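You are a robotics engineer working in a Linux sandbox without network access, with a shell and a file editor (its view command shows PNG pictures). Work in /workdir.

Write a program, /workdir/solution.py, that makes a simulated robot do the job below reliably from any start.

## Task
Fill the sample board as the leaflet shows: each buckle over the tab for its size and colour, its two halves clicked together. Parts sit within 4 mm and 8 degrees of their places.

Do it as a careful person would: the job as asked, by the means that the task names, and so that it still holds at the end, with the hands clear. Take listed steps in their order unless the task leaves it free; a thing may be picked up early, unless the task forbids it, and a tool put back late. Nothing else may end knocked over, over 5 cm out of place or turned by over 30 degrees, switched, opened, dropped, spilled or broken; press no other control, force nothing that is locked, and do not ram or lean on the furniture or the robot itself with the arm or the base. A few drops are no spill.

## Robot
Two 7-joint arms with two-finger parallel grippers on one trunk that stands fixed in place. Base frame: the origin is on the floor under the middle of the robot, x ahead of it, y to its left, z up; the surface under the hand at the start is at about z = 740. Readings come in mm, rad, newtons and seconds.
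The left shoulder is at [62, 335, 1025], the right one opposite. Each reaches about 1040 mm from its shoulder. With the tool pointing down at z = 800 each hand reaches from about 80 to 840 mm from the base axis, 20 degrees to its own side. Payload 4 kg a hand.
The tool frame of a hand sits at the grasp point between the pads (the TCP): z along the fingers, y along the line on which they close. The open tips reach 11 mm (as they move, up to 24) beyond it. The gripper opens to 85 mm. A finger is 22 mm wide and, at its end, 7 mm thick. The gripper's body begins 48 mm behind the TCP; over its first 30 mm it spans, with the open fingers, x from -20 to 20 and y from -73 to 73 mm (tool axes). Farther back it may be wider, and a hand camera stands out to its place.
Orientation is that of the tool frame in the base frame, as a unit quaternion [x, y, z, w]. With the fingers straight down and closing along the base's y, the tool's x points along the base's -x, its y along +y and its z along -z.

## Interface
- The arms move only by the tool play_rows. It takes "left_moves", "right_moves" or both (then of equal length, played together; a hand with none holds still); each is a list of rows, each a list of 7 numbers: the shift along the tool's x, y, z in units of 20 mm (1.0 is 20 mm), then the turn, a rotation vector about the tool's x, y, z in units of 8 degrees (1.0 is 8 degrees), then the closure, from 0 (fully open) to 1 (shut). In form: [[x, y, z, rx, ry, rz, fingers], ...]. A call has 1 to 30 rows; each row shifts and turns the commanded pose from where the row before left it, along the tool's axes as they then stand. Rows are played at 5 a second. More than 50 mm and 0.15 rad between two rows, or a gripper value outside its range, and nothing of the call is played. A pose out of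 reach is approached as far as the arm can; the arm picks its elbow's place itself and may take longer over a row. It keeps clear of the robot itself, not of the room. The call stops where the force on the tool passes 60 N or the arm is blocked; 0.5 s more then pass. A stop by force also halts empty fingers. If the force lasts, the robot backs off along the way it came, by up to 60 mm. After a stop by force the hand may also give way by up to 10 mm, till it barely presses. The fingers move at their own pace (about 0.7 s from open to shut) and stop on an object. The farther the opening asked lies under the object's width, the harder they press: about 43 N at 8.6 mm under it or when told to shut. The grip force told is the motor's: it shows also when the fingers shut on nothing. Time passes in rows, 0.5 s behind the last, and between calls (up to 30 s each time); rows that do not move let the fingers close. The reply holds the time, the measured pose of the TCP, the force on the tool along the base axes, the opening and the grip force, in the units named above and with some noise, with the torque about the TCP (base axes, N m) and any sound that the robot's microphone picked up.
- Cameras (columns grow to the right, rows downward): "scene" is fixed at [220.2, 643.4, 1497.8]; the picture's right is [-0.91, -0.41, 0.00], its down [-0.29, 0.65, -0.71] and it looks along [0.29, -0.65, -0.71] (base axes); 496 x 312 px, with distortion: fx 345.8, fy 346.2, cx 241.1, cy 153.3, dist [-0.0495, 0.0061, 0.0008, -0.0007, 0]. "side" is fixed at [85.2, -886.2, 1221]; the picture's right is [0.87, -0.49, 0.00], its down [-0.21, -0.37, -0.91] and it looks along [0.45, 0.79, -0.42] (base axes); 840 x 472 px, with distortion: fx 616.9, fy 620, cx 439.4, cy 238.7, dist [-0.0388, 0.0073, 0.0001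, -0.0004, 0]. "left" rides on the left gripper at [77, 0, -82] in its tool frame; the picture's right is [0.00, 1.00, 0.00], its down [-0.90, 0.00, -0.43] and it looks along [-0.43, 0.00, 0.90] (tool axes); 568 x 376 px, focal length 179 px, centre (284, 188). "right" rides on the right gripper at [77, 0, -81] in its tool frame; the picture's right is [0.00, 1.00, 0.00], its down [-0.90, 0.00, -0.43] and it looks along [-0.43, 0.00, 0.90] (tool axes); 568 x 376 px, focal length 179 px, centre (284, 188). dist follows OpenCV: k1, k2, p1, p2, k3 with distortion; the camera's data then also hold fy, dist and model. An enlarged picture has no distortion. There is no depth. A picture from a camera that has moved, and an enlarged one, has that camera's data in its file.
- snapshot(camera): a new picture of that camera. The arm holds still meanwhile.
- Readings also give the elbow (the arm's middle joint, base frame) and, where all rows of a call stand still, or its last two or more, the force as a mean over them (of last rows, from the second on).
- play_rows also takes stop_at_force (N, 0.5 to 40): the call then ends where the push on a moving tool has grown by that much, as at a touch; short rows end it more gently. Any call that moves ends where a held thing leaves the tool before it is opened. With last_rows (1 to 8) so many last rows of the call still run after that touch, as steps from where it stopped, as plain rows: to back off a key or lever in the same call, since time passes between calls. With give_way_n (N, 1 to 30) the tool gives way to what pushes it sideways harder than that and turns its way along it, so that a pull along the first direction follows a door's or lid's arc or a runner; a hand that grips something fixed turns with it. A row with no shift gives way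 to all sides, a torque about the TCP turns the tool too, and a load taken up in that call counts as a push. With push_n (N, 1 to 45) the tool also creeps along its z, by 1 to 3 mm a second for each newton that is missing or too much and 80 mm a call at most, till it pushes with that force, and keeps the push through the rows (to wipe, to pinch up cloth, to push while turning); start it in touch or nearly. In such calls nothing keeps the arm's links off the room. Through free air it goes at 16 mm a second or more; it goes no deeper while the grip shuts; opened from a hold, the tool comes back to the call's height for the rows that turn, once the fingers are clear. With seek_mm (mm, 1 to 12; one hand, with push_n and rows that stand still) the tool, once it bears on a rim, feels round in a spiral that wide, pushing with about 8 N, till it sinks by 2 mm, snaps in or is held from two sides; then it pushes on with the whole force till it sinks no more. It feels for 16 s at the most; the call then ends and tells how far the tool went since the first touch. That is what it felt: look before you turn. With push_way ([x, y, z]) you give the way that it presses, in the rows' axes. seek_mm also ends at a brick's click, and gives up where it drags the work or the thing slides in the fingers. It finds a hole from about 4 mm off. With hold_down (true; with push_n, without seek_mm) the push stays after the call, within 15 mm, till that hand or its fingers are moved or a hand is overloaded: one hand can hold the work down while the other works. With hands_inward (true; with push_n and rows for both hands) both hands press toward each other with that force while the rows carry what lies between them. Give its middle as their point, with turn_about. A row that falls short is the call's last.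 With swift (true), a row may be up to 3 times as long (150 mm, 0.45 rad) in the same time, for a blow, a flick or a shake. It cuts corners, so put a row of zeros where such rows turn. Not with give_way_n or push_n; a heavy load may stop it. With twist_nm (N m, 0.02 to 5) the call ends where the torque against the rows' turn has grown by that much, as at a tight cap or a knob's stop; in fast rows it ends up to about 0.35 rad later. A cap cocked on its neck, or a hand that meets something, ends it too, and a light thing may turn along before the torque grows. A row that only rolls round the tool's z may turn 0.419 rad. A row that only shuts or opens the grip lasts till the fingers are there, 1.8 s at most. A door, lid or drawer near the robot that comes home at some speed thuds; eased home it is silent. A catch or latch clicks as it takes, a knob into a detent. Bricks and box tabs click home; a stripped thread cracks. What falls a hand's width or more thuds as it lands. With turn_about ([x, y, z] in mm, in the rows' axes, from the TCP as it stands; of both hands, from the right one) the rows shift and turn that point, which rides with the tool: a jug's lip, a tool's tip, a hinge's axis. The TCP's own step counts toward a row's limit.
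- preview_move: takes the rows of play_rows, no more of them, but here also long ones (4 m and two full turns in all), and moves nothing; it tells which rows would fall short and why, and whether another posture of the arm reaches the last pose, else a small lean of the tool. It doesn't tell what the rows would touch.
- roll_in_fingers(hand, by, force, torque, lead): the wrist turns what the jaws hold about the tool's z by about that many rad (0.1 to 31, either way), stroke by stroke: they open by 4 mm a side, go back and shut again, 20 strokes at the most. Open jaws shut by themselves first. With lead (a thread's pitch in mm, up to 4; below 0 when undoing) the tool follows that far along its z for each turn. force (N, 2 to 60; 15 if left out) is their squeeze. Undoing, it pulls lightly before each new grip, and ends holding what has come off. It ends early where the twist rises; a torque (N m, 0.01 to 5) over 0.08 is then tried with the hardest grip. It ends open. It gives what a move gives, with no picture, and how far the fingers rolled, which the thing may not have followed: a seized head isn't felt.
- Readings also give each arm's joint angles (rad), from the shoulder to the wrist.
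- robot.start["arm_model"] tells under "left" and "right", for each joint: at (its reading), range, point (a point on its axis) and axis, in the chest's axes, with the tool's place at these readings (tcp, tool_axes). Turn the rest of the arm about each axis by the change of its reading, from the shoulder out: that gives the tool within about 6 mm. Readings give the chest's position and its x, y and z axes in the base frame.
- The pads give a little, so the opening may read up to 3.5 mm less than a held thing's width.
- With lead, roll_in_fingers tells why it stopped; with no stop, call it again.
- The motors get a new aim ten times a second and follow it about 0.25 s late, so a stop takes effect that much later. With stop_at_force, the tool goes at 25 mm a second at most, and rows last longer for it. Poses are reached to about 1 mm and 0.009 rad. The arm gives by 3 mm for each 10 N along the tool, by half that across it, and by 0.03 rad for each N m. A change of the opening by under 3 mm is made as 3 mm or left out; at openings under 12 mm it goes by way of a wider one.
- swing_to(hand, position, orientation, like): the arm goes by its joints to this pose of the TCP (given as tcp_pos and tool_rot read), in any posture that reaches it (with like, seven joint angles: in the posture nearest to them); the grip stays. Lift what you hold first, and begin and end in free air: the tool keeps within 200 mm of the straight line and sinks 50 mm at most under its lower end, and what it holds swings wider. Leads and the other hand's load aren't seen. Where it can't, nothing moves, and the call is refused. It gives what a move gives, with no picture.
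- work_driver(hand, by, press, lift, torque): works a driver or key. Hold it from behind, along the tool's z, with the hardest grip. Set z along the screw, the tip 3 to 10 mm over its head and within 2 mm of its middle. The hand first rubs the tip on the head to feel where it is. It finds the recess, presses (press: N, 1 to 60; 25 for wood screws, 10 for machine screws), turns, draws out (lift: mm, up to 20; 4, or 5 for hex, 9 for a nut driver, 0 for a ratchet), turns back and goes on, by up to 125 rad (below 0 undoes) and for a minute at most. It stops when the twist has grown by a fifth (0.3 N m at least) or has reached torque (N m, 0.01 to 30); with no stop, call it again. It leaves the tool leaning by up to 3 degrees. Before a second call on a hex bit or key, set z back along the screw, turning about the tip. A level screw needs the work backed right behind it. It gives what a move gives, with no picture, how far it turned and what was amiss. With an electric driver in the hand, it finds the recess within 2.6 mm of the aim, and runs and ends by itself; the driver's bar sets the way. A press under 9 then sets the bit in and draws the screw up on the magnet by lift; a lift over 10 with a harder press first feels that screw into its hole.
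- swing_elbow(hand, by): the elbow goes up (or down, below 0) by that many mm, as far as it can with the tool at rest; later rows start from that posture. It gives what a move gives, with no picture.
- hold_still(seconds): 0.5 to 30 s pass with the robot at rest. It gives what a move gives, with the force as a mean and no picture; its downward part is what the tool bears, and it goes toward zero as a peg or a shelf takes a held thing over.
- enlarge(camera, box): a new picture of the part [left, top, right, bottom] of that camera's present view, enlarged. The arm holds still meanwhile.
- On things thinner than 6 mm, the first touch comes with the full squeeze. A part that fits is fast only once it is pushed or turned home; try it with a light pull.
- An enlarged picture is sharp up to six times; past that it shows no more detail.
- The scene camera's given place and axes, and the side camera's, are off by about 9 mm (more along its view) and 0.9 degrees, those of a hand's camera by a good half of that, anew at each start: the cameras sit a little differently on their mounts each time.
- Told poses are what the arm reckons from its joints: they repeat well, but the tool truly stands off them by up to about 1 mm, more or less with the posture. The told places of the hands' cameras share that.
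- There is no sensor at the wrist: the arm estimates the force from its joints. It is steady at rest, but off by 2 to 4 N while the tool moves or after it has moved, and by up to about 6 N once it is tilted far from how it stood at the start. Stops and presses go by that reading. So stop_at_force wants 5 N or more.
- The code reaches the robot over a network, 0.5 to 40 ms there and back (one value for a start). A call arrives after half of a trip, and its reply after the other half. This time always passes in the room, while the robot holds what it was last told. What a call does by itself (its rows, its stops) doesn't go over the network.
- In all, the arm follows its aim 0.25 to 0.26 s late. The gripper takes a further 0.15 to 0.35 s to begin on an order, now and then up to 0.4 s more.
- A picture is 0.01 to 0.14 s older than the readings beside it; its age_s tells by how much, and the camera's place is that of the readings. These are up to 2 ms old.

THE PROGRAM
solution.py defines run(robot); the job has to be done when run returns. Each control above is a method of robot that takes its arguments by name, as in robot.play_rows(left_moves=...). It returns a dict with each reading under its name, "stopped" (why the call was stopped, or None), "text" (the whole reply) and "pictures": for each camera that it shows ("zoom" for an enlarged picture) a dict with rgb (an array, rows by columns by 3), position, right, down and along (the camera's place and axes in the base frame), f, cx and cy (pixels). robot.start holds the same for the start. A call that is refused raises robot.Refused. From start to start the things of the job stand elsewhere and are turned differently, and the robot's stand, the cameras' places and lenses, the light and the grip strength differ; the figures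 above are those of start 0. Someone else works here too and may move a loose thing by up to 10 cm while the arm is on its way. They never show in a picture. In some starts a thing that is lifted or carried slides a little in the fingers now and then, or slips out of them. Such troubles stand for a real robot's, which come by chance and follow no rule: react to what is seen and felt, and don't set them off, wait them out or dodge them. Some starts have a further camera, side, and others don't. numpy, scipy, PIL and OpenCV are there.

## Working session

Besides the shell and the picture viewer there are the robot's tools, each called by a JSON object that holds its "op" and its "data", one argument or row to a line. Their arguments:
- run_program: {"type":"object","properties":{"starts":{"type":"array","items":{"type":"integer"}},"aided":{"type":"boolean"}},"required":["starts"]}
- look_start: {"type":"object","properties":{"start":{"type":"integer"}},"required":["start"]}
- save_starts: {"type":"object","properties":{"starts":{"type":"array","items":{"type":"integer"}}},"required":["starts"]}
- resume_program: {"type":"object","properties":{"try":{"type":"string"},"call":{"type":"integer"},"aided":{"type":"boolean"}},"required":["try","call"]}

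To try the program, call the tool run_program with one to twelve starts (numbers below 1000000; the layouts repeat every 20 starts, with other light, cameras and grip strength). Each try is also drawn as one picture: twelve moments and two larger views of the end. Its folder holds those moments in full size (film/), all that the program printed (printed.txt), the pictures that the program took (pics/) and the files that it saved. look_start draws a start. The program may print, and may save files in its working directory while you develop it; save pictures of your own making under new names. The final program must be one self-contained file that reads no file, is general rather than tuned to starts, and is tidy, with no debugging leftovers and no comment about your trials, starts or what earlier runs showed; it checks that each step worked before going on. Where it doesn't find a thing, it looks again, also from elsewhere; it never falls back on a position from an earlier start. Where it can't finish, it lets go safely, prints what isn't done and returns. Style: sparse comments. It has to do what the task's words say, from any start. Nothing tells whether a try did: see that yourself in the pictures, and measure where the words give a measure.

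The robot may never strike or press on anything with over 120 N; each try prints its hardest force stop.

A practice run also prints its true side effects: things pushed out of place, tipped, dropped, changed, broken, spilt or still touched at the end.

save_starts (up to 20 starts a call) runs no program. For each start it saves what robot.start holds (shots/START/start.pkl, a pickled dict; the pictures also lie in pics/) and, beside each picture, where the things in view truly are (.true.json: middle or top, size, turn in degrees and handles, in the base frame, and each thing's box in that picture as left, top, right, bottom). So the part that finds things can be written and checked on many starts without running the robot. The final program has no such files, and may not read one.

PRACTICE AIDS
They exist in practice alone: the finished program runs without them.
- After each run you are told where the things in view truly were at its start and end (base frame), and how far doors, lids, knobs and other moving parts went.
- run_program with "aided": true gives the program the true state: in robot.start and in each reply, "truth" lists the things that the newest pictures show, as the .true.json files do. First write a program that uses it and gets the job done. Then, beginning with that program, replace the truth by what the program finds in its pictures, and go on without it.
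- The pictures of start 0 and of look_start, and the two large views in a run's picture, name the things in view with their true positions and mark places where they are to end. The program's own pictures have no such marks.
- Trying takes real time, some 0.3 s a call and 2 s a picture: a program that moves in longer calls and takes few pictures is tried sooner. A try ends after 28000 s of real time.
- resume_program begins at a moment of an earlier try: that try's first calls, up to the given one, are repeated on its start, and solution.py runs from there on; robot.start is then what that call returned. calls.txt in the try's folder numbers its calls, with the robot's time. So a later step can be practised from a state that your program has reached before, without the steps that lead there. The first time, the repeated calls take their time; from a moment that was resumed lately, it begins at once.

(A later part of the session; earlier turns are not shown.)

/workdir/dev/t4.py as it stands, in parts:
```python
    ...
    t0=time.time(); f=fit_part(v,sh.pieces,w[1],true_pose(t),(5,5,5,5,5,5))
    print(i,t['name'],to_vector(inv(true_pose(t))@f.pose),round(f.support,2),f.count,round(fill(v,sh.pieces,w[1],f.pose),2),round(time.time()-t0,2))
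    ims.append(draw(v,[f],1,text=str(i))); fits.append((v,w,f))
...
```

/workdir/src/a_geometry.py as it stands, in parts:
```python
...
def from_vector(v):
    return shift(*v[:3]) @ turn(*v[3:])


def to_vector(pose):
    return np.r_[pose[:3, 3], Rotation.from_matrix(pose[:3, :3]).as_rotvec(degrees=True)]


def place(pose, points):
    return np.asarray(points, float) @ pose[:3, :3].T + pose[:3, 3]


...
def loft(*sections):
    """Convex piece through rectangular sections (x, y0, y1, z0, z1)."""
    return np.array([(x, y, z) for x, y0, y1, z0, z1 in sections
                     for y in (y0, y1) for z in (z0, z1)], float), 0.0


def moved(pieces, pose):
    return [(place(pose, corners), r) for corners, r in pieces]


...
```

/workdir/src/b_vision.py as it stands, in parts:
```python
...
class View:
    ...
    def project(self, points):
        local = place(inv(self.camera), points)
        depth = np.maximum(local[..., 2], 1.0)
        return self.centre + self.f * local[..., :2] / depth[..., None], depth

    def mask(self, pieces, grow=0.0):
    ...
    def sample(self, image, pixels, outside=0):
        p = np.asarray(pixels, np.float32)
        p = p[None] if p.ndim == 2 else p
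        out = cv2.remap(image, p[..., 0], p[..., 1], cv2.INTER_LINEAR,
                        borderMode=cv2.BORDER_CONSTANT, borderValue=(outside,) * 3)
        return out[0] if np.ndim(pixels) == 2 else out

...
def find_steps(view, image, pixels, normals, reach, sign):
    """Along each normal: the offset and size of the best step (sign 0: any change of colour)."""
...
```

View /workdir/dev/a.png

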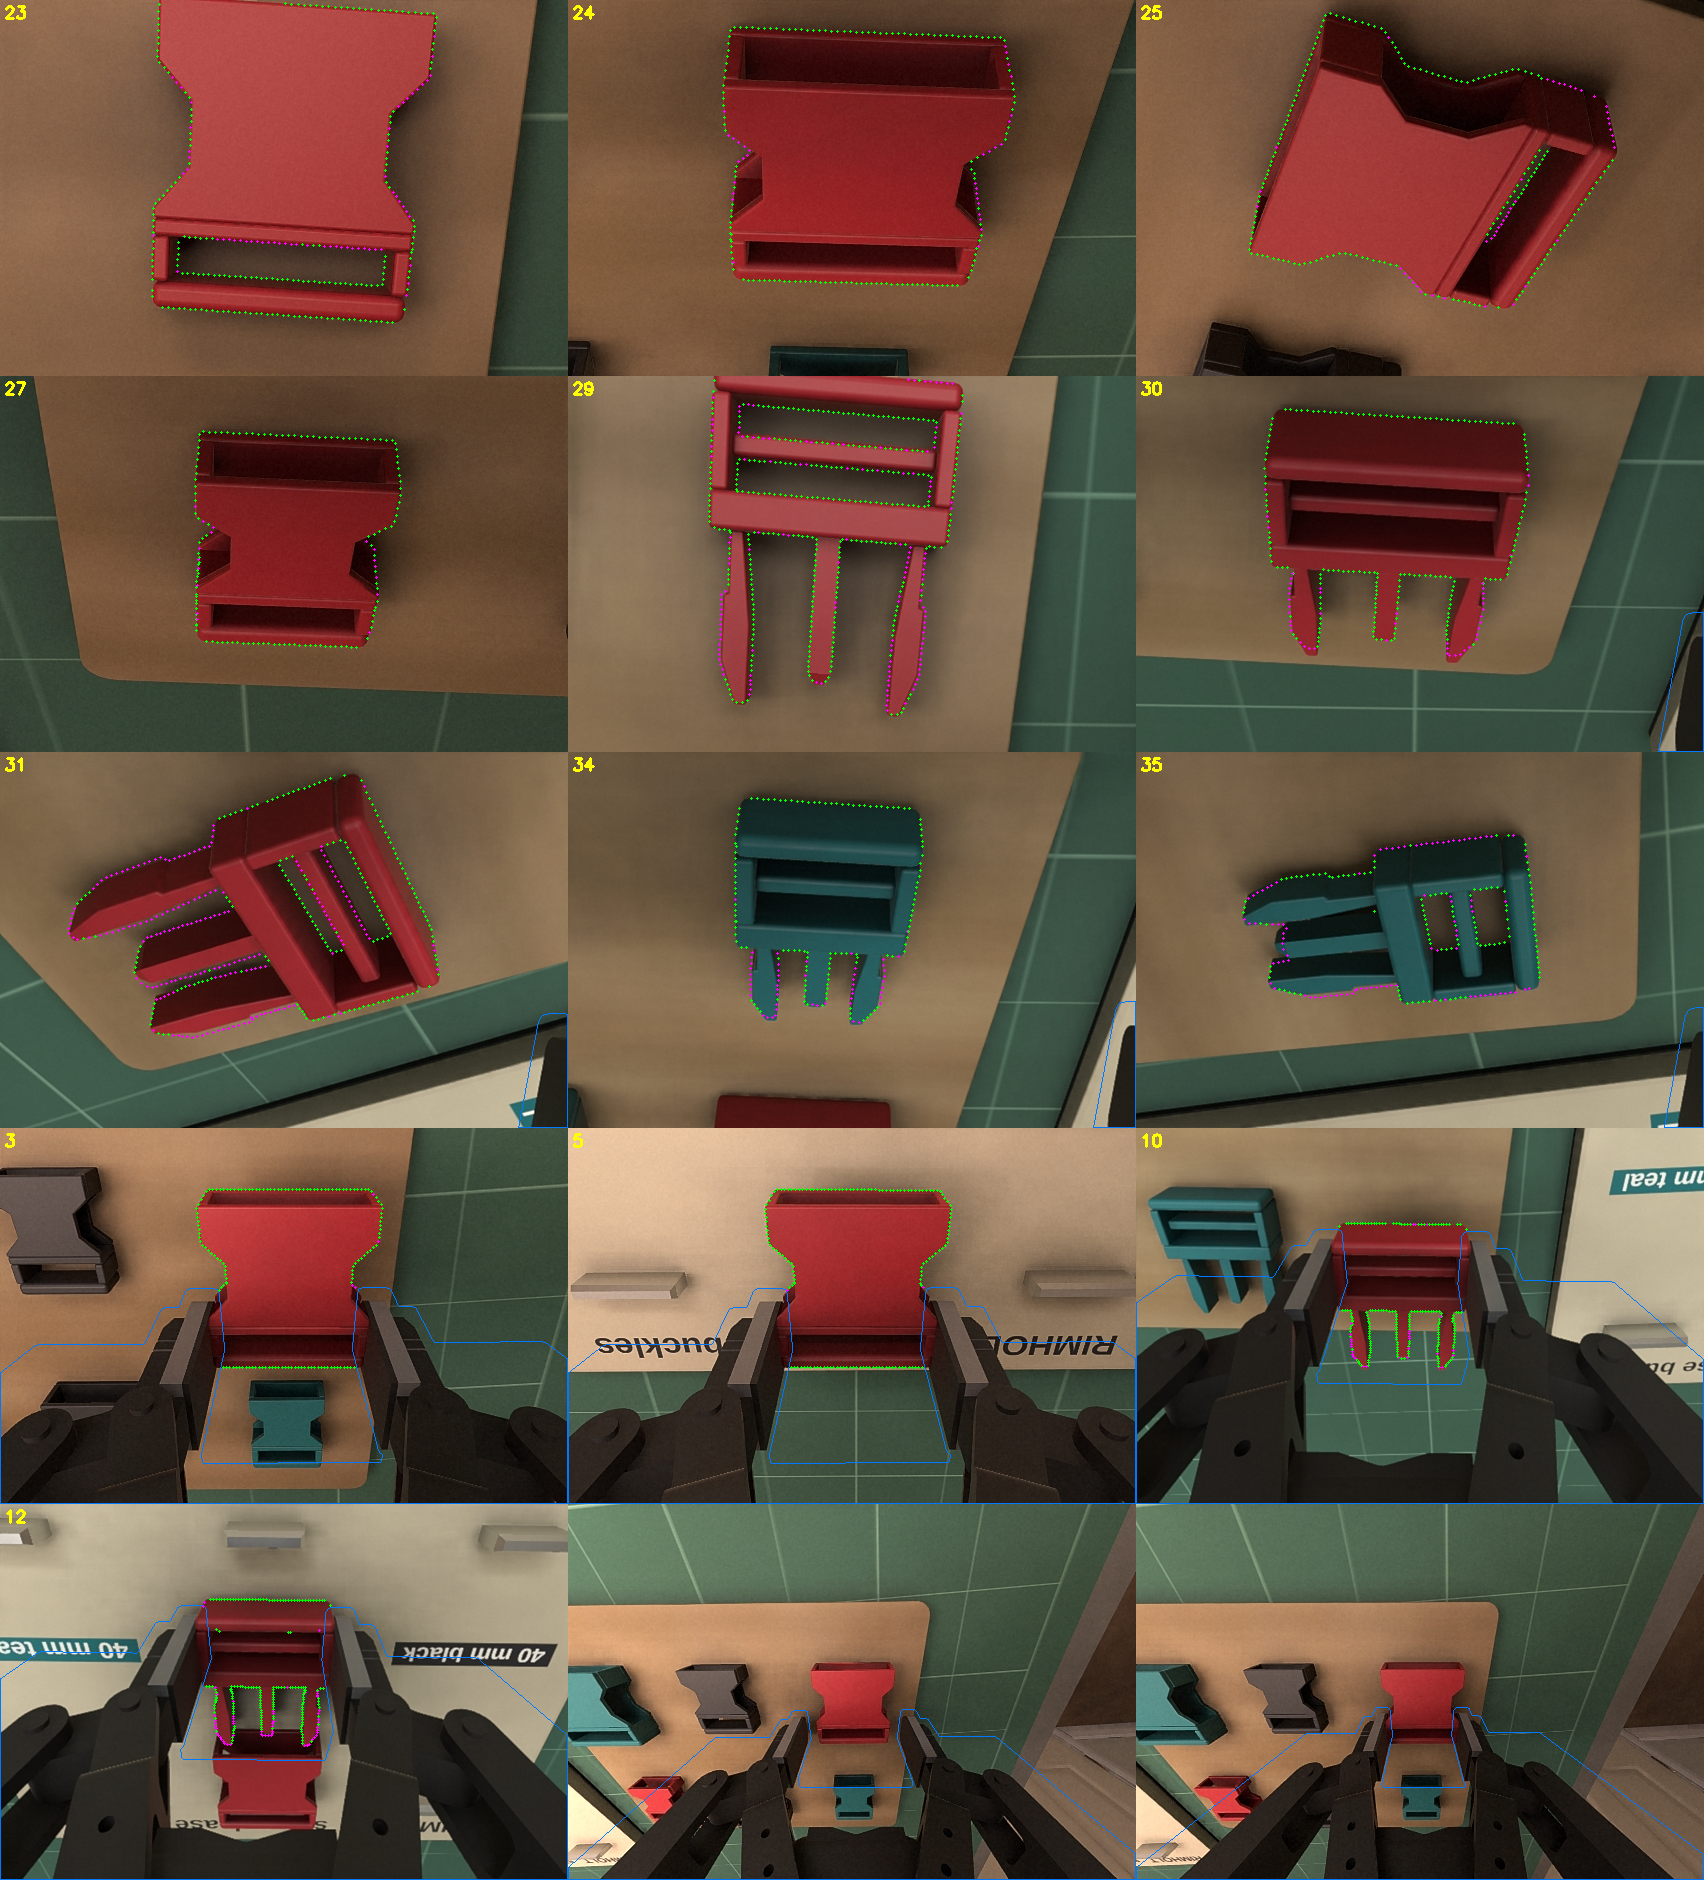

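```bash
cd /workdir; cat > dev/t5.py <<'E'
exec(open('/workdir/dev/t4.py').read().split('E4=')[0].replace("print(i,","(i,"))
names='zlo ztip root_out barb_out taper tip_out head_in cw cshort mid_z mid0 mid1 root_in barb_in barb knee czlo cztip tip_in side rbar rs shrink prong cch ctw'.split()
def pieces(size,k):
    half,height=(23,15) if size=='wide' else (16.5,12)
    K=dict(zip(names,k)); g=lambda n:K[n]
    lo,hi=g('zlo'),height-g('zlo'); tl,th_=g('ztip'),height-g('ztip'); e=g('shrink'); prong=g('prong'); barb=g('barb')
    P=[box(-29+e,-24-e,-half+e,half-e,e,height-e,g('rbar')),box(-7+e,-e,-half+e,half-e,e,height-e,g('rs')),
       box(-g('mid0'),-g('mid1'),3-half,half-3,g('mid_z'),height-g('mid_z'),.6),
       loft((-1,-g('cw'),g('cw'),g('czlo'),height-g('czlo')),(prong-g('cshort')-g('cch'),-g('cw'),g('cw'),g('czlo'),height-g('czlo')),(prong-g('cshort'),-g('ctw'),g('ctw'),g('cztip'),height-g('cztip')))]
    for s in(-1,1):
        y=lambda n:s*(half-g(n))
        P+=[box(-25,-6,y('side'),s*(half-e),e,height-e,g('rs')),
            loft((-1,y('root_out'),y('root_in'),lo,hi),(barb,y('root_out'),y('barb_in'),lo,hi)),
            loft((barb,y('barb_out'),y('barb_in'),lo,hi),(barb+g('knee'),y('barb_out'),y('head_in'),lo,hi),(prong-g('taper'),y('barb_out'),y('head_in'),lo,hi),(prong,y('tip_out'),y('head_in'),tl,th_))]
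    return P
def samples(view,P,pose):
    out=[]
    cov=(view.mask(moved(P,pose))|view.hidden).astype(np.float32)
    for pi,(c,r) in enumerate(P):
        px,dep=view.project(place(pose,c)); ring=cv2.convexHull(px.astype(np.float32),returnPoints=False).ravel()
        for i,j in zip(ring,np.roll(ring,-1)):
            al=px[j]-px[i]; L=np.hypot(*al); n=int(L/4)
            if not n: continue
            nn=np.array([al[1],-al[0]])/L; nn*=np.sign(nn@(px[i]-px.mean(0)))
            for t in (np.arange(n)+.5)/n: out.append((pi,i,j,t,*nn,view.f/dep[i]))
    S=np.array(out); p=pix(view,P,pose,S)
    ok=(view.sample(cov,p+2.5*S[:,4:6],1)<.3)&(view.sample(cov,p+5*S[:,4:6],1)<.3)
    return S[ok]
def pix(view,P,pose,S):
    off=np.cumsum([0]+[len(c) for c,r in P]); V=np.vstack([c for c,r in P]); R=np.array([r for c,r in P]); pi=S[:,0].astype(int)
    a=V[off[pi]+S[:,1].astype(int)]; b=V[off[pi]+S[:,2].astype(int)]
    return view.project(place(pose,a+S[:,3:4]*(b-a)))[0]+(R[pi]*S[:,6])[:,None]*S[:,4:6]
for size,prong,barb in(('wide',34,12),('narrow',27,9.6)):
    F=[(v,f.pose) for v,w,f in fits if w[0]==size and w[-1]=='clip']
    k0=np.array([2.6,4,3.9,2.7,8.3,5.7,8.2,2.25,5.3,5,17.3,13.5,6.2,7.6,barb,5,3,4.5,8.2,3.2,1.5,.6,0.05,prong,2,1.1]); k=k0.copy()
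    poses=[p for v,p in F]
    for reach in(6,5,4,3,2,2):
        P=pieces(size,k); O=[]
        for (v,_),pose in zip(F,poses):
            S=samples(v,P,pose); p=pix(v,P,pose,S); off,st=find_steps(v,np.log(v.rgb+25) if reach>2 else v.rgb,p,S[:,4:6],reach,0)
            O.append((S,p+off[:,None]*S[:,4:6],st>(.03 if reach>2 else 2.5)))
        def res(x):
            P=pieces(size,x[:len(k)]); q=x[len(k):].reshape(-1,6)
            return np.concatenate([(((pix(v,P,pose@from_vector(d),S)-e)*S[:,4:6]).sum(1))[ok] for (v,_),pose,d,(S,e,ok) in zip(F,poses,q,O)]+[(x[:len(k)]-k0)*.5]+[np.r_[(pose@from_vector(d))[2,:2]*57*3,((pose@from_vector(d))[2,3]-747.6)*1.5] for pose,d in zip(poses,q)])
        r=least_squares(res,np.r_[k,np.zeros(6*len(F))],loss='soft_l1',f_scale=reach/6,max_nfev=20)
        k=r.x[:len(k)]; poses=[p@from_vector(d) for p,d in zip(poses,r.x[len(k):].reshape(-1,6))]
    print(size,np.median(abs(r.fun)),{n:round(float(x),2) for n,x in zip(names,k)}); print([to_vector(p) for p in poses])
E
time python3 dev/t5.py
```

```text
wide 0.18776760203308887 {'zlo': 2.96, 'ztip': 2.92, 'root_out': 4.28, 'barb_out': 3.11, 'taper': 8.57, 'tip_out': 6.08, 'head_in': 8.45, 'cw': 2.2, 'cshort': 5.03, 'mid_z': 0.01, 'mid0': 16.61, 'mid1': 14.78, 'root_in': 5.36, 'barb_in': 7.89, 'barb': 12.15, 'knee': 6.26, 'czlo': 3.07, 'cztip': 4.43, 'tip_in': 8.2, 'side': 3.59, 'rbar': 1.45, 'rs': 0.76, 'shrink': 0.06, 'prong': 33.75, 'cch': 2.53, 'ctw': 1.03}
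[array([ 506.63, -285.04,  748.25,    0.05,   -0.98,   -3.42]), array([ 506.97, -284.43,  747.88,   -0.07,   -0.03,   -3.46]), array([ 506.08, -284.63,  747.75,    0.11,   -0.07,   -3.38]), array([ 506.09, -284.61,  747.78,    0.14,   -0.1 ,   -3.4 ])]
narrow 0.2080763433865398 {'zlo': 2.55, 'ztip': 2.78, 'root_out': 4.33, 'barb_out': 3.16, 'taper': 6.97, 'tip_out': 6.0, 'head_in': 8.46, 'cw': 2.14, 'cshort': 6.09, 'mid_z': 2.64, 'mid0': 17.34, 'mid1': 13.62, 'root_in': 6.22, 'barb_in': 7.48, 'barb': 9.98, 'knee': 5.86, 'czlo': 2.89, 'cztip': 2.68, 'tip_in': 8.2, 'side': 3.34, 'rbar': 1.65, 'rs': -0.19, 'shrink': 0.21, 'prong': 26.99, 'cch': 2.0, 'ctw': 2.14}
[array([ 404.19, -278.06,  749.4 ,    1.08,    3.26,   -3.7 ]), array([ 403.92, -277.53,  748.83,   -0.12,   -0.02,   -3.44]), array([ 403.9 , -277.91,  747.96,    0.16,   -0.27,   -3.66]), array([ 403.88, -277.7 ,  747.81,    0.18,   -0.32,   -3.67])]
real	0m7.304s
user	0m9.816s
sys	0m0.201s
```

```bash
cd /workdir; ls; ls src dev runs; cat src/a_geometry.py
```

```text
dev
pics
runs
shots
solution.py
src
start0
dev:
a.png
b.png
c.png
cal0.pkl
col.py
d.png
dv.py
exp1.py
exphead.py
g0.py
lib0.py
m_left_0.png
m_left_10.png
m_right_0.png
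m_right_10.png
m_scene_0.png
m_scene_10.png
mont.py
reach.py
t1.py
t2.py
t3.py
t4.py
t5.py
v_001_zoom.png
v_003_left.png
v_006_zoom.png
v_010_zoom.png
v_013_zoom.png

runs:
002_start0
003_start0
004_start0
005_start0
006_start0

src:
a_geometry.py
b_vision.py
"""Fill the buckle sample board in the leaflet's order, guided by the two hand cameras."""
from collections import namedtuple

import cv2
import numpy as np
from scipy.optimize import least_squares
from scipy.spatial.transform import Rotation

# Geometry: lengths in mm, angles in degrees, poses as 4 x 4 matrices.

def shift(x=0.0, y=0.0, z=0.0):
    pose = np.eye(4)
    pose[:3, 3] = x, y, z
    return pose


def turn(x=0.0, y=0.0, z=0.0):
    pose = np.eye(4)
    pose[:3, :3] = Rotation.from_rotvec([x, y, z], degrees=True).as_matrix()
    return pose


def from_vector(v):
    return shift(*v[:3]) @ turn(*v[3:])


def to_vector(pose):
    return np.r_[pose[:3, 3], Rotation.from_matrix(pose[:3, :3]).as_rotvec(degrees=True)]


def place(pose, points):
    return np.asarray(points, float) @ pose[:3, :3].T + pose[:3, 3]


def heading(pose):
    return np.degrees(np.arctan2(pose[1, 0], pose[0, 0]))


def tilt(pose):
    return np.degrees(np.arccos(min(1.0, abs(pose[2, 2]))))


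def ramp(value, low, high):
    return np.clip((value - low) / (high - low), 0, 1)


inv = np.linalg.inv
DOWN = turn(y=180)
CAMERA_IN_HAND = shift(76.8, 0, -81.4) @ turn(y=-25.5) @ turn(z=90)


# Shapes are lists of convex pieces: (corners, rounding radius).

def box(x0, x1, y0, y1, z0, z1, r=0.0):
    (y0, y1) = sorted((y0, y1))
    return np.array([(x, y, z) for x in (x0 + r, x1 - r) for y in (y0 + r, y1 - r)
                     for z in (z0 + r, z1 - r)]), r


def loft(*sections):
    """Convex piece through rectangular sections (x, y0, y1, z0, z1)."""
    return np.array([(x, y, z) for x, y0, y1, z0, z1 in sections
                     for y in (y0, y1) for z in (z0, z1)], float), 0.0


def moved(pieces, pose):
    return [(place(pose, corners), r) for corners, r in pieces]


def body_pieces(half, height, length, waist):
    """The origin is under the middle of the mouth; x runs to the slot."""
    w = half - 6
    a, b, c, d = waist
    wall = length - 13
    return [loft((0, -half, half, 0, height), (a, -half, half, 0, height), (b, -w, w, 0, height)),
            box(b, c, -w, w, 0, height),
            loft((c, -w, w, 0, height), (d, -half, half, 0, height), (wall, -half, half, 0, height)),
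            box(wall - 1, length - 4, half - 3, half, 0, height, 0.6),
            box(wall - 1, length - 4, 3 - half, -half, 0, height, 0.6),
            box(length - 5, length, -half, half, 0, height, 1.5)]


def clip_pieces(half, height, prong, barb, k=(2.3, 3.8, 3.9, 2.7, 8.3, 5.7, 8.2, 2.25, 5.3, 4.5, 17.3, 13.5)):
    """The origin is under the middle of the shoulder; x runs along the prongs."""
    lo, hi = k[0], height - k[0]
    tip_lo, tip_hi = k[1], height - k[1]
    pieces = [box(-29, -24, -half, half, 0, height, 1.5),
              box(-7, 0, -half, half, 0, height, 0.6),
              box(-k[10], -k[11], 3 - half, half - 3, k[9], height - k[9], 0.6),
              loft((0, -k[7], k[7], lo, hi), (prong - k[8] - 2, -k[7], k[7], lo, hi),
                   (prong - k[8], -1.1, 1.1, tip_lo, tip_hi))]
    for s in (-1, 1):
        pieces += [box(-25, -6, s * (half - 3.2), s * half, 0, height, 0.6),
                   loft((0, s * (half - k[2]), s * (half - 6.2), lo, hi),
                        (barb, s * (half - k[2]), s * (half - 7.6), lo, hi)),
                   loft((barb, s * (half - k[3]), s * (half - 7.6), lo, hi),
                        (barb + 5, s * (half - k[3]), s * (half - k[6]), lo, hi),
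                        (prong - k[4], s * (half - k[3]), s * (half - k[6]), lo, hi),
                        (prong, s * (half - k[5]), s * (half - k[6]), tip_lo, tip_hi))]
    return pieces


Shape = namedtuple("Shape", "pieces width height back front grip_x")
SHAPES = {
    ("wide", "body"): Shape(body_pieces(23, 15, 52, (10, 16, 27, 34)), 46, 15, 0, 52, 42),
    ("narrow", "body"): Shape(body_pieces(16.5, 12, 45, (8, 13, 22, 28)), 33, 12, 0, 45, 36),
    ("wide", "clip"): Shape(clip_pieces(23, 15, 34, 12), 46, 15, -29, 34, -15),
    ("narrow", "clip"): Shape(clip_pieces(16.5, 12, 27, 9.6), 33, 12, -29, 27, -15),
}
COLOURS = ("teal", "red", "black")

# Sample board: the origin is the middle of its top; x runs from the narrow row to the wide row.
BOARD_HALF = (145, 130)
LANES = (-83, 0, 83)
LABEL_X = {"wide": 11.9, "narrow": -116.7}
LABEL_HALF = (5.85, 32.1)
TAB_X = {"wide": 98.0, "narrow": -38.0}


def tip_reach(opening):
    """How far the fingertips stand beyond the TCP."""
    return np.interp(opening, (0, 33, 46, 60, 72, 81, 85), (24, 23.2, 22, 20, 17, 13.5, 11.3))


def hand_pieces(opening):
    """The gripper in its tool frame, as far as its own camera sees it."""
    half, tip = opening / 2, tip_reach(opening)
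    pieces = [box(-30, 30, -45, 45, -70, -50)]
    for s in (-1, 1):
        pieces += [box(-11, 11, s * half, s * (half + 7.5), tip - 38, tip),
                   box(-8, 8, s * (half + 6), s * (half + 14), tip - 45, tip - 6),
                   (np.vstack([box(-19, 19, s * (half + 2), s * (half + 32), tip - 55, tip - 36)[0],
                               box(-19, 19, s * 7, s * 68, -75, -62)[0]]), 0.0)]
    return pieces
```

```bash
cd /workdir; cat src/b_vision.py; cat dev/dv.py; cat dev/t4.py
```

```text
# Vision

class View:
    """A hand camera's picture, with the camera's pose corrected for its mount."""

    def __init__(self, picture, mount, opening, white=None):
        self.told = np.eye(4)
        axes = np.column_stack([picture["right"], picture["down"], picture["along"]])
        self.told[:3, :3] = Rotation.from_matrix(axes).as_matrix()
        self.told[:3, 3] = picture["position"]
        self.camera = self.told @ mount
        self.hand = self.told @ inv(CAMERA_IN_HAND)
        self.f = picture["f"]
        self.centre = np.array([picture["cx"], picture["cy"]]) - 0.5
        self.rgb = np.asarray(picture["rgb"], np.float32)
        self.size = self.rgb.shape[:2]
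        self.white = white
        self.hidden = self.mask(moved(hand_pieces(opening), self.hand), grow=2 * self.f / 179)
        self._likeness = {}

    def project(self, points):
        local = place(inv(self.camera), points)
        depth = np.maximum(local[..., 2], 1.0)
        return self.centre + self.f * local[..., :2] / depth[..., None], depth

    def mask(self, pieces, grow=0.0):
        image = np.zeros(self.size, np.uint8)
        for corners, r in pieces:
            pixels, depth = self.project(corners)
            hull = cv2.convexHull(np.clip(pixels * 16, -1e5, 1e5).astype(np.int32))
            cv2.fillConvexPoly(image, hull, 1, shift=4)
            rim = int(round(2 * (grow + r * self.f / depth.mean())))
            if rim > 1:
                cv2.polylines(image, [hull], True, 1, min(rim, 50), shift=4)
        return image

    def sample(self, image, pixels, outside=0):
        p = np.asarray(pixels, np.float32)
        p = p[None] if p.ndim == 2 else p
        out = cv2.remap(image, p[..., 0], p[..., 1], cv2.INTER_LINEAR,
                        borderMode=cv2.BORDER_CONSTANT, borderValue=(outside,) * 3)
        return out[0] if np.ndim(pixels) == 2 else out

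    def likeness(self, colour):
        """Per pixel, 0 to 1: how much it looks like plastic of that colour."""
        if colour not in self._likeness:
            log = np.log(cv2.GaussianBlur(self.rgb, (0, 0), 0.8) + 4)
            red, green, blue = np.moveaxis(log - self.white, 2, 0)
            a, b = red - green, blue - green
            dark = np.percentile(log.mean(2), 97) - log.mean(2)
            if colour == "red":
                like = ramp(a, 0.3, 0.55)
            elif colour == "teal":
                like = np.minimum(ramp(-a, 0.12, 0.3), ramp(b, 0.02, 0.1))
            else:
                like = np.maximum(ramp(b - 0.5 * np.maximum(a, 0), 0.0, 0.08), ramp(dark, 1.4, 1.9))
                like = np.minimum(like, np.minimum(ramp(abs(a), 0.3, 0.16), ramp(dark, 0.1, 0.3)))
            self._likeness[colour] = like.astype(np.float32)
        return self._likeness[colour]

    def top_view(self, image, middle, z, reach, step):
        """The picture spread on a level plane (rows along x, columns along y), and where it is valid."""
        ticks = np.arange(-reach, reach + step / 2, step)
        x, y = np.meshgrid(middle[0] + ticks, middle[1] + ticks, indexing="ij")
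        points = np.dstack([x, y, np.full_like(x, z)])
        pixels = self.project(points)[0]
        valid = self.sample(self.hidden.astype(np.float32), pixels, 1) < 0.01
        return self.sample(image, pixels), valid, points


Edges = namedtuple("Edges", "points normals pads")


def part_edges(pieces, behind=()):
    """Gives a function that lists the visible silhouette of a shape at a pose."""
    def edges(view, pose):
        points, normals, pads = [], [], []
        for corners, r in pieces:
            pixels, depth = view.project(place(pose, corners))
            ring = cv2.convexHull(pixels.astype(np.float32), returnPoints=False).ravel()
            for i, j in zip(ring, np.roll(ring, -1)):
                along = pixels[j] - pixels[i]
                length = np.hypot(*along)
                count = int(length / max(2.0, view.f / depth[i]))
                if count:
                    normal = np.array([along[1], -along[0]]) / length
                    normal *= np.sign(normal @ (pixels[i] - pixels.mean(0)))
                    t = (np.arange(count)[:, None] + 0.5) / count
                    points.append(corners[i] + t * (corners[j] - corners[i]))
                    normals.append(np.tile(normal, (count, 1)))
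                    pads.append(np.full(count, r * view.f / depth[i]))
        if not points:
            return Edges(np.zeros((0, 3)), np.zeros((0, 2)), np.zeros(0))
        points, normals, pads = map(np.concatenate, (points, normals, pads))
        pixels = view.project(place(pose, points))[0]
        covered = view.mask(moved(pieces, pose) + list(behind)) | view.hidden
        free = np.ones(len(points), bool)
        for out in (2.0, 3.5):
            free &= view.sample(covered.astype(np.float32), pixels + (pads[:, None] + out) * normals, 1) < 0.3
        return Edges(points[free], normals[free], pads[free])
    return edges


def board_edges(clutter=()):
    """Gives a function that lists the visible borders of the labels and the board, facing the white."""
    points, ways = [], []
    rectangles = [((x, y), LABEL_HALF, 1, 1.5, 3) for x in LABEL_X.values() for y in LANES]
    for middle, half, sign, trim, step in rectangles + [((0, 0), BOARD_HALF, -1, 8, 8)]:
        for axis in (0, 1):
            span = half[1 - axis] - trim
            for side in (-1, 1):
                for t in np.linspace(-span, span, int(2 * span / step) + 2):
                    point, way = np.r_[middle, 0.0], np.zeros(3)
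                    point[axis] += side * half[axis]
                    point[1 - axis] += t
                    way[axis] = side * sign
                    points.append(point)
                    ways.append(way)
    points, ways = np.array(points), np.array(ways)

    def edges(view, pose):
        pixels = view.project(place(pose, points))[0]
        along = view.project(place(pose, points + np.cross(ways, (0, 0, 1))))[0] - pixels
        normals = along[:, ::-1] * (1, -1) / np.maximum(np.hypot(*along.T), 1e-6)[:, None]
        across = view.project(place(pose, points + ways))[0] - pixels
        normals *= np.sign((normals * across).sum(1))[:, None]
        covered = cv2.dilate(view.hidden | view.mask(clutter), np.ones((7, 7)), borderValue=1)
        free = view.sample(covered.astype(np.float32), pixels, 1) < 0.3
        return Edges(points[free], normals[free], np.zeros(free.sum()))
    return edges


def find_steps(view, image, pixels, normals, reach, sign):
    """Along each normal: the offset and size of the best step (sign 0: any change of colour)."""
    ticks = np.arange(-reach - 1, reach + 1.01, 0.5)
    line = pixels[:, None] + ticks[:, None] * normals[:, None]
    aside = (normals[:, ::-1] * (1, -1))[:, None]
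    profile = sum(view.sample(image, line + k * aside) for k in (-1, 0, 1)) / 3
    profile = np.atleast_3d(profile)
    slope = (profile[:, 3:] + profile[:, 2:-1] - profile[:, 1:-2] - profile[:, :-3]) / 2
    ticks = ticks[1:-2] + 0.25
    slope = np.maximum(sign * slope.mean(2), 0) if sign else np.sqrt((slope ** 2).mean(2))
    best = np.clip((slope * np.exp(-0.5 * (ticks / reach) ** 2)).argmax(1), 1, len(ticks) - 2)
    before, peak, after = (slope[np.arange(len(best)), best + k] for k in (-1, 0, 1))
    fine = 0.25 * np.clip((before - after) / np.minimum(before - 2 * peak + after, -1e-6), -2, 2)
    return ticks[best] + fine, peak * (peak >= np.maximum(before, after))


Fit = namedtuple("Fit", "pose support count edges targets found")


def fit(view, edges_of, start, leeway, stages, pivot=(0, 0, 0)):
    """Pose whose edges best meet the picture. Leeway is the expected error of start in its own axes;
    a stage is (image, search reach in pixels, sign of the step, least step)."""
    base, back = start @ shift(*pivot), shift(*-np.asarray(pivot, float))
    change, leeway = np.zeros(6), np.asarray(leeway, float)
    pose = start
    for image, reach, sign, least in stages:
        edges = edges_of(view, pose)
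        if len(edges.points) < 12:
            return Fit(pose, 0.0, 0, edges, None, None)
        pixels = view.project(place(pose, edges.points))[0] + edges.pads[:, None] * edges.normals
        offset, step = find_steps(view, image, pixels, edges.normals, reach, sign)
        targets = pixels + (offset - edges.pads)[:, None] * edges.normals
        found = step > least

        def misses(v):
            seen = view.project(place(base @ from_vector(v) @ back, edges.points))[0]
            return ((seen - targets) * edges.normals).sum(1)

        scale = reach / 4
        for _ in range(4):
            miss = misses(change)
            slope = np.column_stack([(misses(change + 0.01 * e) - miss) / 0.01 for e in np.eye(6)])
            weight = found / (1 + (miss / scale) ** 2) / (3 * scale) ** 2
            normal = slope.T @ (weight[:, None] * slope) + np.diag(leeway ** -2)
            change = change - np.linalg.solve(normal, slope.T @ (weight * miss) + change / leeway ** 2)
        pose = base @ from_vector(change) @ back
    found &= abs(misses(change)) < 1.0
    return Fit(pose, found.mean(), int(found.sum()), edges, targets, found)


def fit_board(view, start, leeway, clutter=(), reaches=(8, 5, 3, 2, 2)):
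    return fit(view, board_edges(clutter), start, leeway, [(view.rgb, r, 1, 6) for r in reaches])


def fit_part(view, pieces, colour, start, leeway, slack=3.0, behind=()):
    """Slack is how far (mm) the silhouette may lie from where start puts it."""
    pivot = np.vstack([corners for corners, _ in pieces]).mean(0)
    reach = max(3.0, slack * view.f / view.project(place(start, pivot))[1])
    stages = [(view.likeness(colour), round(r), -1, 0.08) for r in (reach, reach, (reach + 3) / 2)]
    stages += [(np.log(view.rgb + 25), 3, 0, 0.03)] + [(view.rgb, 2, 0, 2.5)] * 2
    return fit(view, part_edges(pieces, behind), start, leeway, stages, pivot)


def fill(view, pieces, colour, pose, behind=()):
    """Share of the shape's visible area that has the colour."""
    inside = cv2.erode(view.mask(moved(pieces, pose)), np.ones((3, 3))) > (view.hidden | view.mask(behind))
    return view.likeness(colour)[inside].mean() if inside.sum() > 30 else 0.0


def correlate(image, kernel):
    return cv2.filter2D(image.astype(np.float32), -1, kernel.astype(np.float32), borderType=cv2.BORDER_CONSTANT)


def outline(pieces, yaw, radius, step):
    """A shape seen from above, in the layout of top_view."""
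    image = np.zeros((2 * radius + 1,) * 2, np.uint8)
    for corners, r in pieces:
        flat = place(turn(z=yaw), corners)[:, 1::-1] / step + radius
        hull = cv2.convexHull((flat * 16).astype(np.int32))
        cv2.fillConvexPoly(image, hull, 255, cv2.LINE_AA, shift=4)
    return image / 255.0


def search_board(view, z):
    """Best match for a white board with six dark labels, anywhere in the picture."""
    step, radius = 3.0, 72
    grey, valid, points = view.top_view(view.rgb.mean(2), view.camera[:2, 3] + (100, 0), z, 480, step)
    white = ramp(grey / np.percentile(grey[valid], 97), 0.5, 0.8)
    evidence = (2 * white - 1) * valid
    (hx, hy), (lx, ly) = BOARD_HALF, LABEL_HALF
    labels = [box(x - lx, x + lx, y - ly, y + ly, 0, 0) for x in LABEL_X.values() for y in LANES]
    best = (-np.inf, None)
    for yaw in range(-45, 46, 3):
        board = outline([box(-hx, hx, -hy, hy, 0, 0)], yaw, radius, step)
        dark = outline(labels, yaw, radius, step)
        rim = cv2.dilate(board, np.ones((7, 7))) - board
        score = correlate(evidence, (board - dark) / board.sum() - dark / dark.sum() - rim / rim.sum())
        at = np.unravel_index(score.argmax(), score.shape)
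        if score[at] > best[0]:
            best = (score[at], shift(*points[at]) @ turn(z=yaw))
    return best[1]


def board_colour(view, board, spots):
    pixels = view.project(place(board, [(x, y, 0) for x, y in spots]))[0]
    free = view.sample(view.hidden.astype(np.float32), pixels, 1) < 0.01
    return np.log(view.sample(view.rgb, pixels)[free] + 4)


def search_part(view, shape, colour, middle, z, reach, most=3):
    """Likely poses of a half that lies flat on the level z, best first."""
    step, radius = 1.5, 30
    like, valid, points = view.top_view(view.likeness(colour), middle, z + 0.7 * shape.height, reach + 45, step)
    like = like * valid
    centred = shift(-(shape.back + shape.front) / 2)
    yaws = np.arange(-180, 180, 10)
    scores = []
    for yaw in yaws:
        inside = outline(moved(shape.pieces, centred), yaw, radius, step)
        around = cv2.dilate(inside, np.ones((11, 11))) - inside
        scores.append(correlate(like, inside / inside.sum() - around / around.sum()))
    scores = np.array(scores)
    scores[:, np.hypot(*(points[..., :2] - middle[:2]).transpose(2, 0, 1)) > reach] = 0
    poses = []
    for _ in range(most):
        k, i, j = np.unravel_index(scores.argmax(), scores.shape)
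        if scores[k, i, j] < 0.25:
            break
        poses.append(shift(*points[i, j, :2], z) @ turn(z=yaws[k]) @ centred)
        scores[np.arange(k - 4, k + 5) % len(yaws), max(i - 14, 0):i + 15, max(j - 14, 0):j + 15] = 0
    return poses


import sys,pickle,json,glob,time,os
_src=''.join(open(f).read() for f in sorted(glob.glob('/workdir/src/*.py')))
exec(compile(_src,'core','exec'))
np.set_printoptions(precision=2,suppress=True,linewidth=170)
def draw(view,fits=(),k=2,hidden=True,text=''):
    im=cv2.resize(np.clip(view.rgb,0,255).astype(np.uint8),None,fx=k,fy=k,interpolation=cv2.INTER_CUBIC)
    if hidden:
        cs,_=cv2.findContours(cv2.resize(view.hidden,None,fx=k,fy=k),cv2.RETR_LIST,cv2.CHAIN_APPROX_NONE); cv2.drawContours(im,cs,-1,(0,120,255),1)
    for f in fits:
        if f is None or f.found is None: continue
        p=view.project(place(f.pose,f.edges.points))[0]+f.edges.pads[:,None]*f.edges.normals
        for q,ok in zip(p,f.found): cv2.circle(im,tuple(np.round((q+.5)*k-.5).astype(int).tolist()),1,(0,255,0) if ok else (255,0,255),-1)
    cv2.putText(im,text,(4,18),0,.55,(255,255,0),2)
    return im
def sheet(ims,name,cols=3):
    ims=list(ims)
    while len(ims)%cols: ims.append(ims[0]*0)
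    cv2.imwrite(name,np.vstack([np.hstack(ims[i:i+cols]) for i in range(0,len(ims),cols)])[...,::-1])
def truth(s):
    th={}
    for f in glob.glob(f'/workdir/shots/{s}/pics/*.true.json'):
        for t in json.load(open(f))['things']: th[t['name']]=t
    return th
def true_pose(t):
    w=t['name'].split()
    if w[-1]=='board': return shift(t['centre'][0],t['centre'][1],750)@turn(z=t['yaw']+90)
    s=SHAPES[w[0],w[-1]]
    return shift(t['centre'][0],t['centre'][1],t['foot_top_z'][0])@turn(z=t['yaw']+90)@shift(-(s.back+s.front)/2)
exec(open('/workdir/dev/dv.py').read())
D=pickle.load(open('runs/003_start0/data.pkl','rb')); g,cal=pickle.load(open('dev/cal0.pkl','rb'))
M={h:from_vector(np.r_[cal[h][:3],np.degrees(cal[h][3:6])]) for h in cal}
W={}
for h,i in(('left',1),('right',39)):
    v=View(D[i]['pic'],M[h],85); W[h]=np.median(board_colour(v,shift(465.5,-80,749.5),[(x,y) for x in(-80,50) for y in(-40,40)]),0)
th=truth(0); ims=[]; fits=[]
for i in range(23,37):
    d=D[i]; v=View(d['pic'],M[d['h']],85,W[d['h']])
    t=[t for t in th.values() if t['centre']==list(map(float,d['X']))][0]; w=t['name'].split(); sh=SHAPES[w[0],w[-1]]
    t0=time.time(); f=fit_part(v,sh.pieces,w[1],true_pose(t),(5,5,5,5,5,5))
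    print(i,t['name'],to_vector(inv(true_pose(t))@f.pose),round(f.support,2),f.count,round(fill(v,sh.pieces,w[1],f.pose),2),round(time.time()-t0,2))
    ims.append(draw(v,[f],1,text=str(i))); fits.append((v,w,f))
E4=pickle.load(open('runs/004_start0/data.pkl','rb'))
for i in (3,5,6,10,12):
    d=E4[i]; v=View(d['pic'],M[d['h']],46,W[d['h']]); w=('wide','red','body' if i<8 else 'clip'); sh=SHAPES[w[0],w[2]]
    st=v.hand@inv(DOWN)@shift(-43 if i<8 else 15.5,0,-24.6)
    f=fit_part(v,sh.pieces,'red',st,(5,3,5,3,8,3))
    print(i,to_vector(inv(st)@f.pose),round(f.support,2),f.count)
    ims.append(draw(v,[f],1,text=str(i)))
for i in(0,1): ims.append(draw(View(E4[i]['pic'],M['left'],E4[i]['opening'],W['left']),[],1))
sheet([ims[k] for k in(0,1,2,4,6,7,8,11,12,14,15,17,18,19,20)],'dev/a.png')
```

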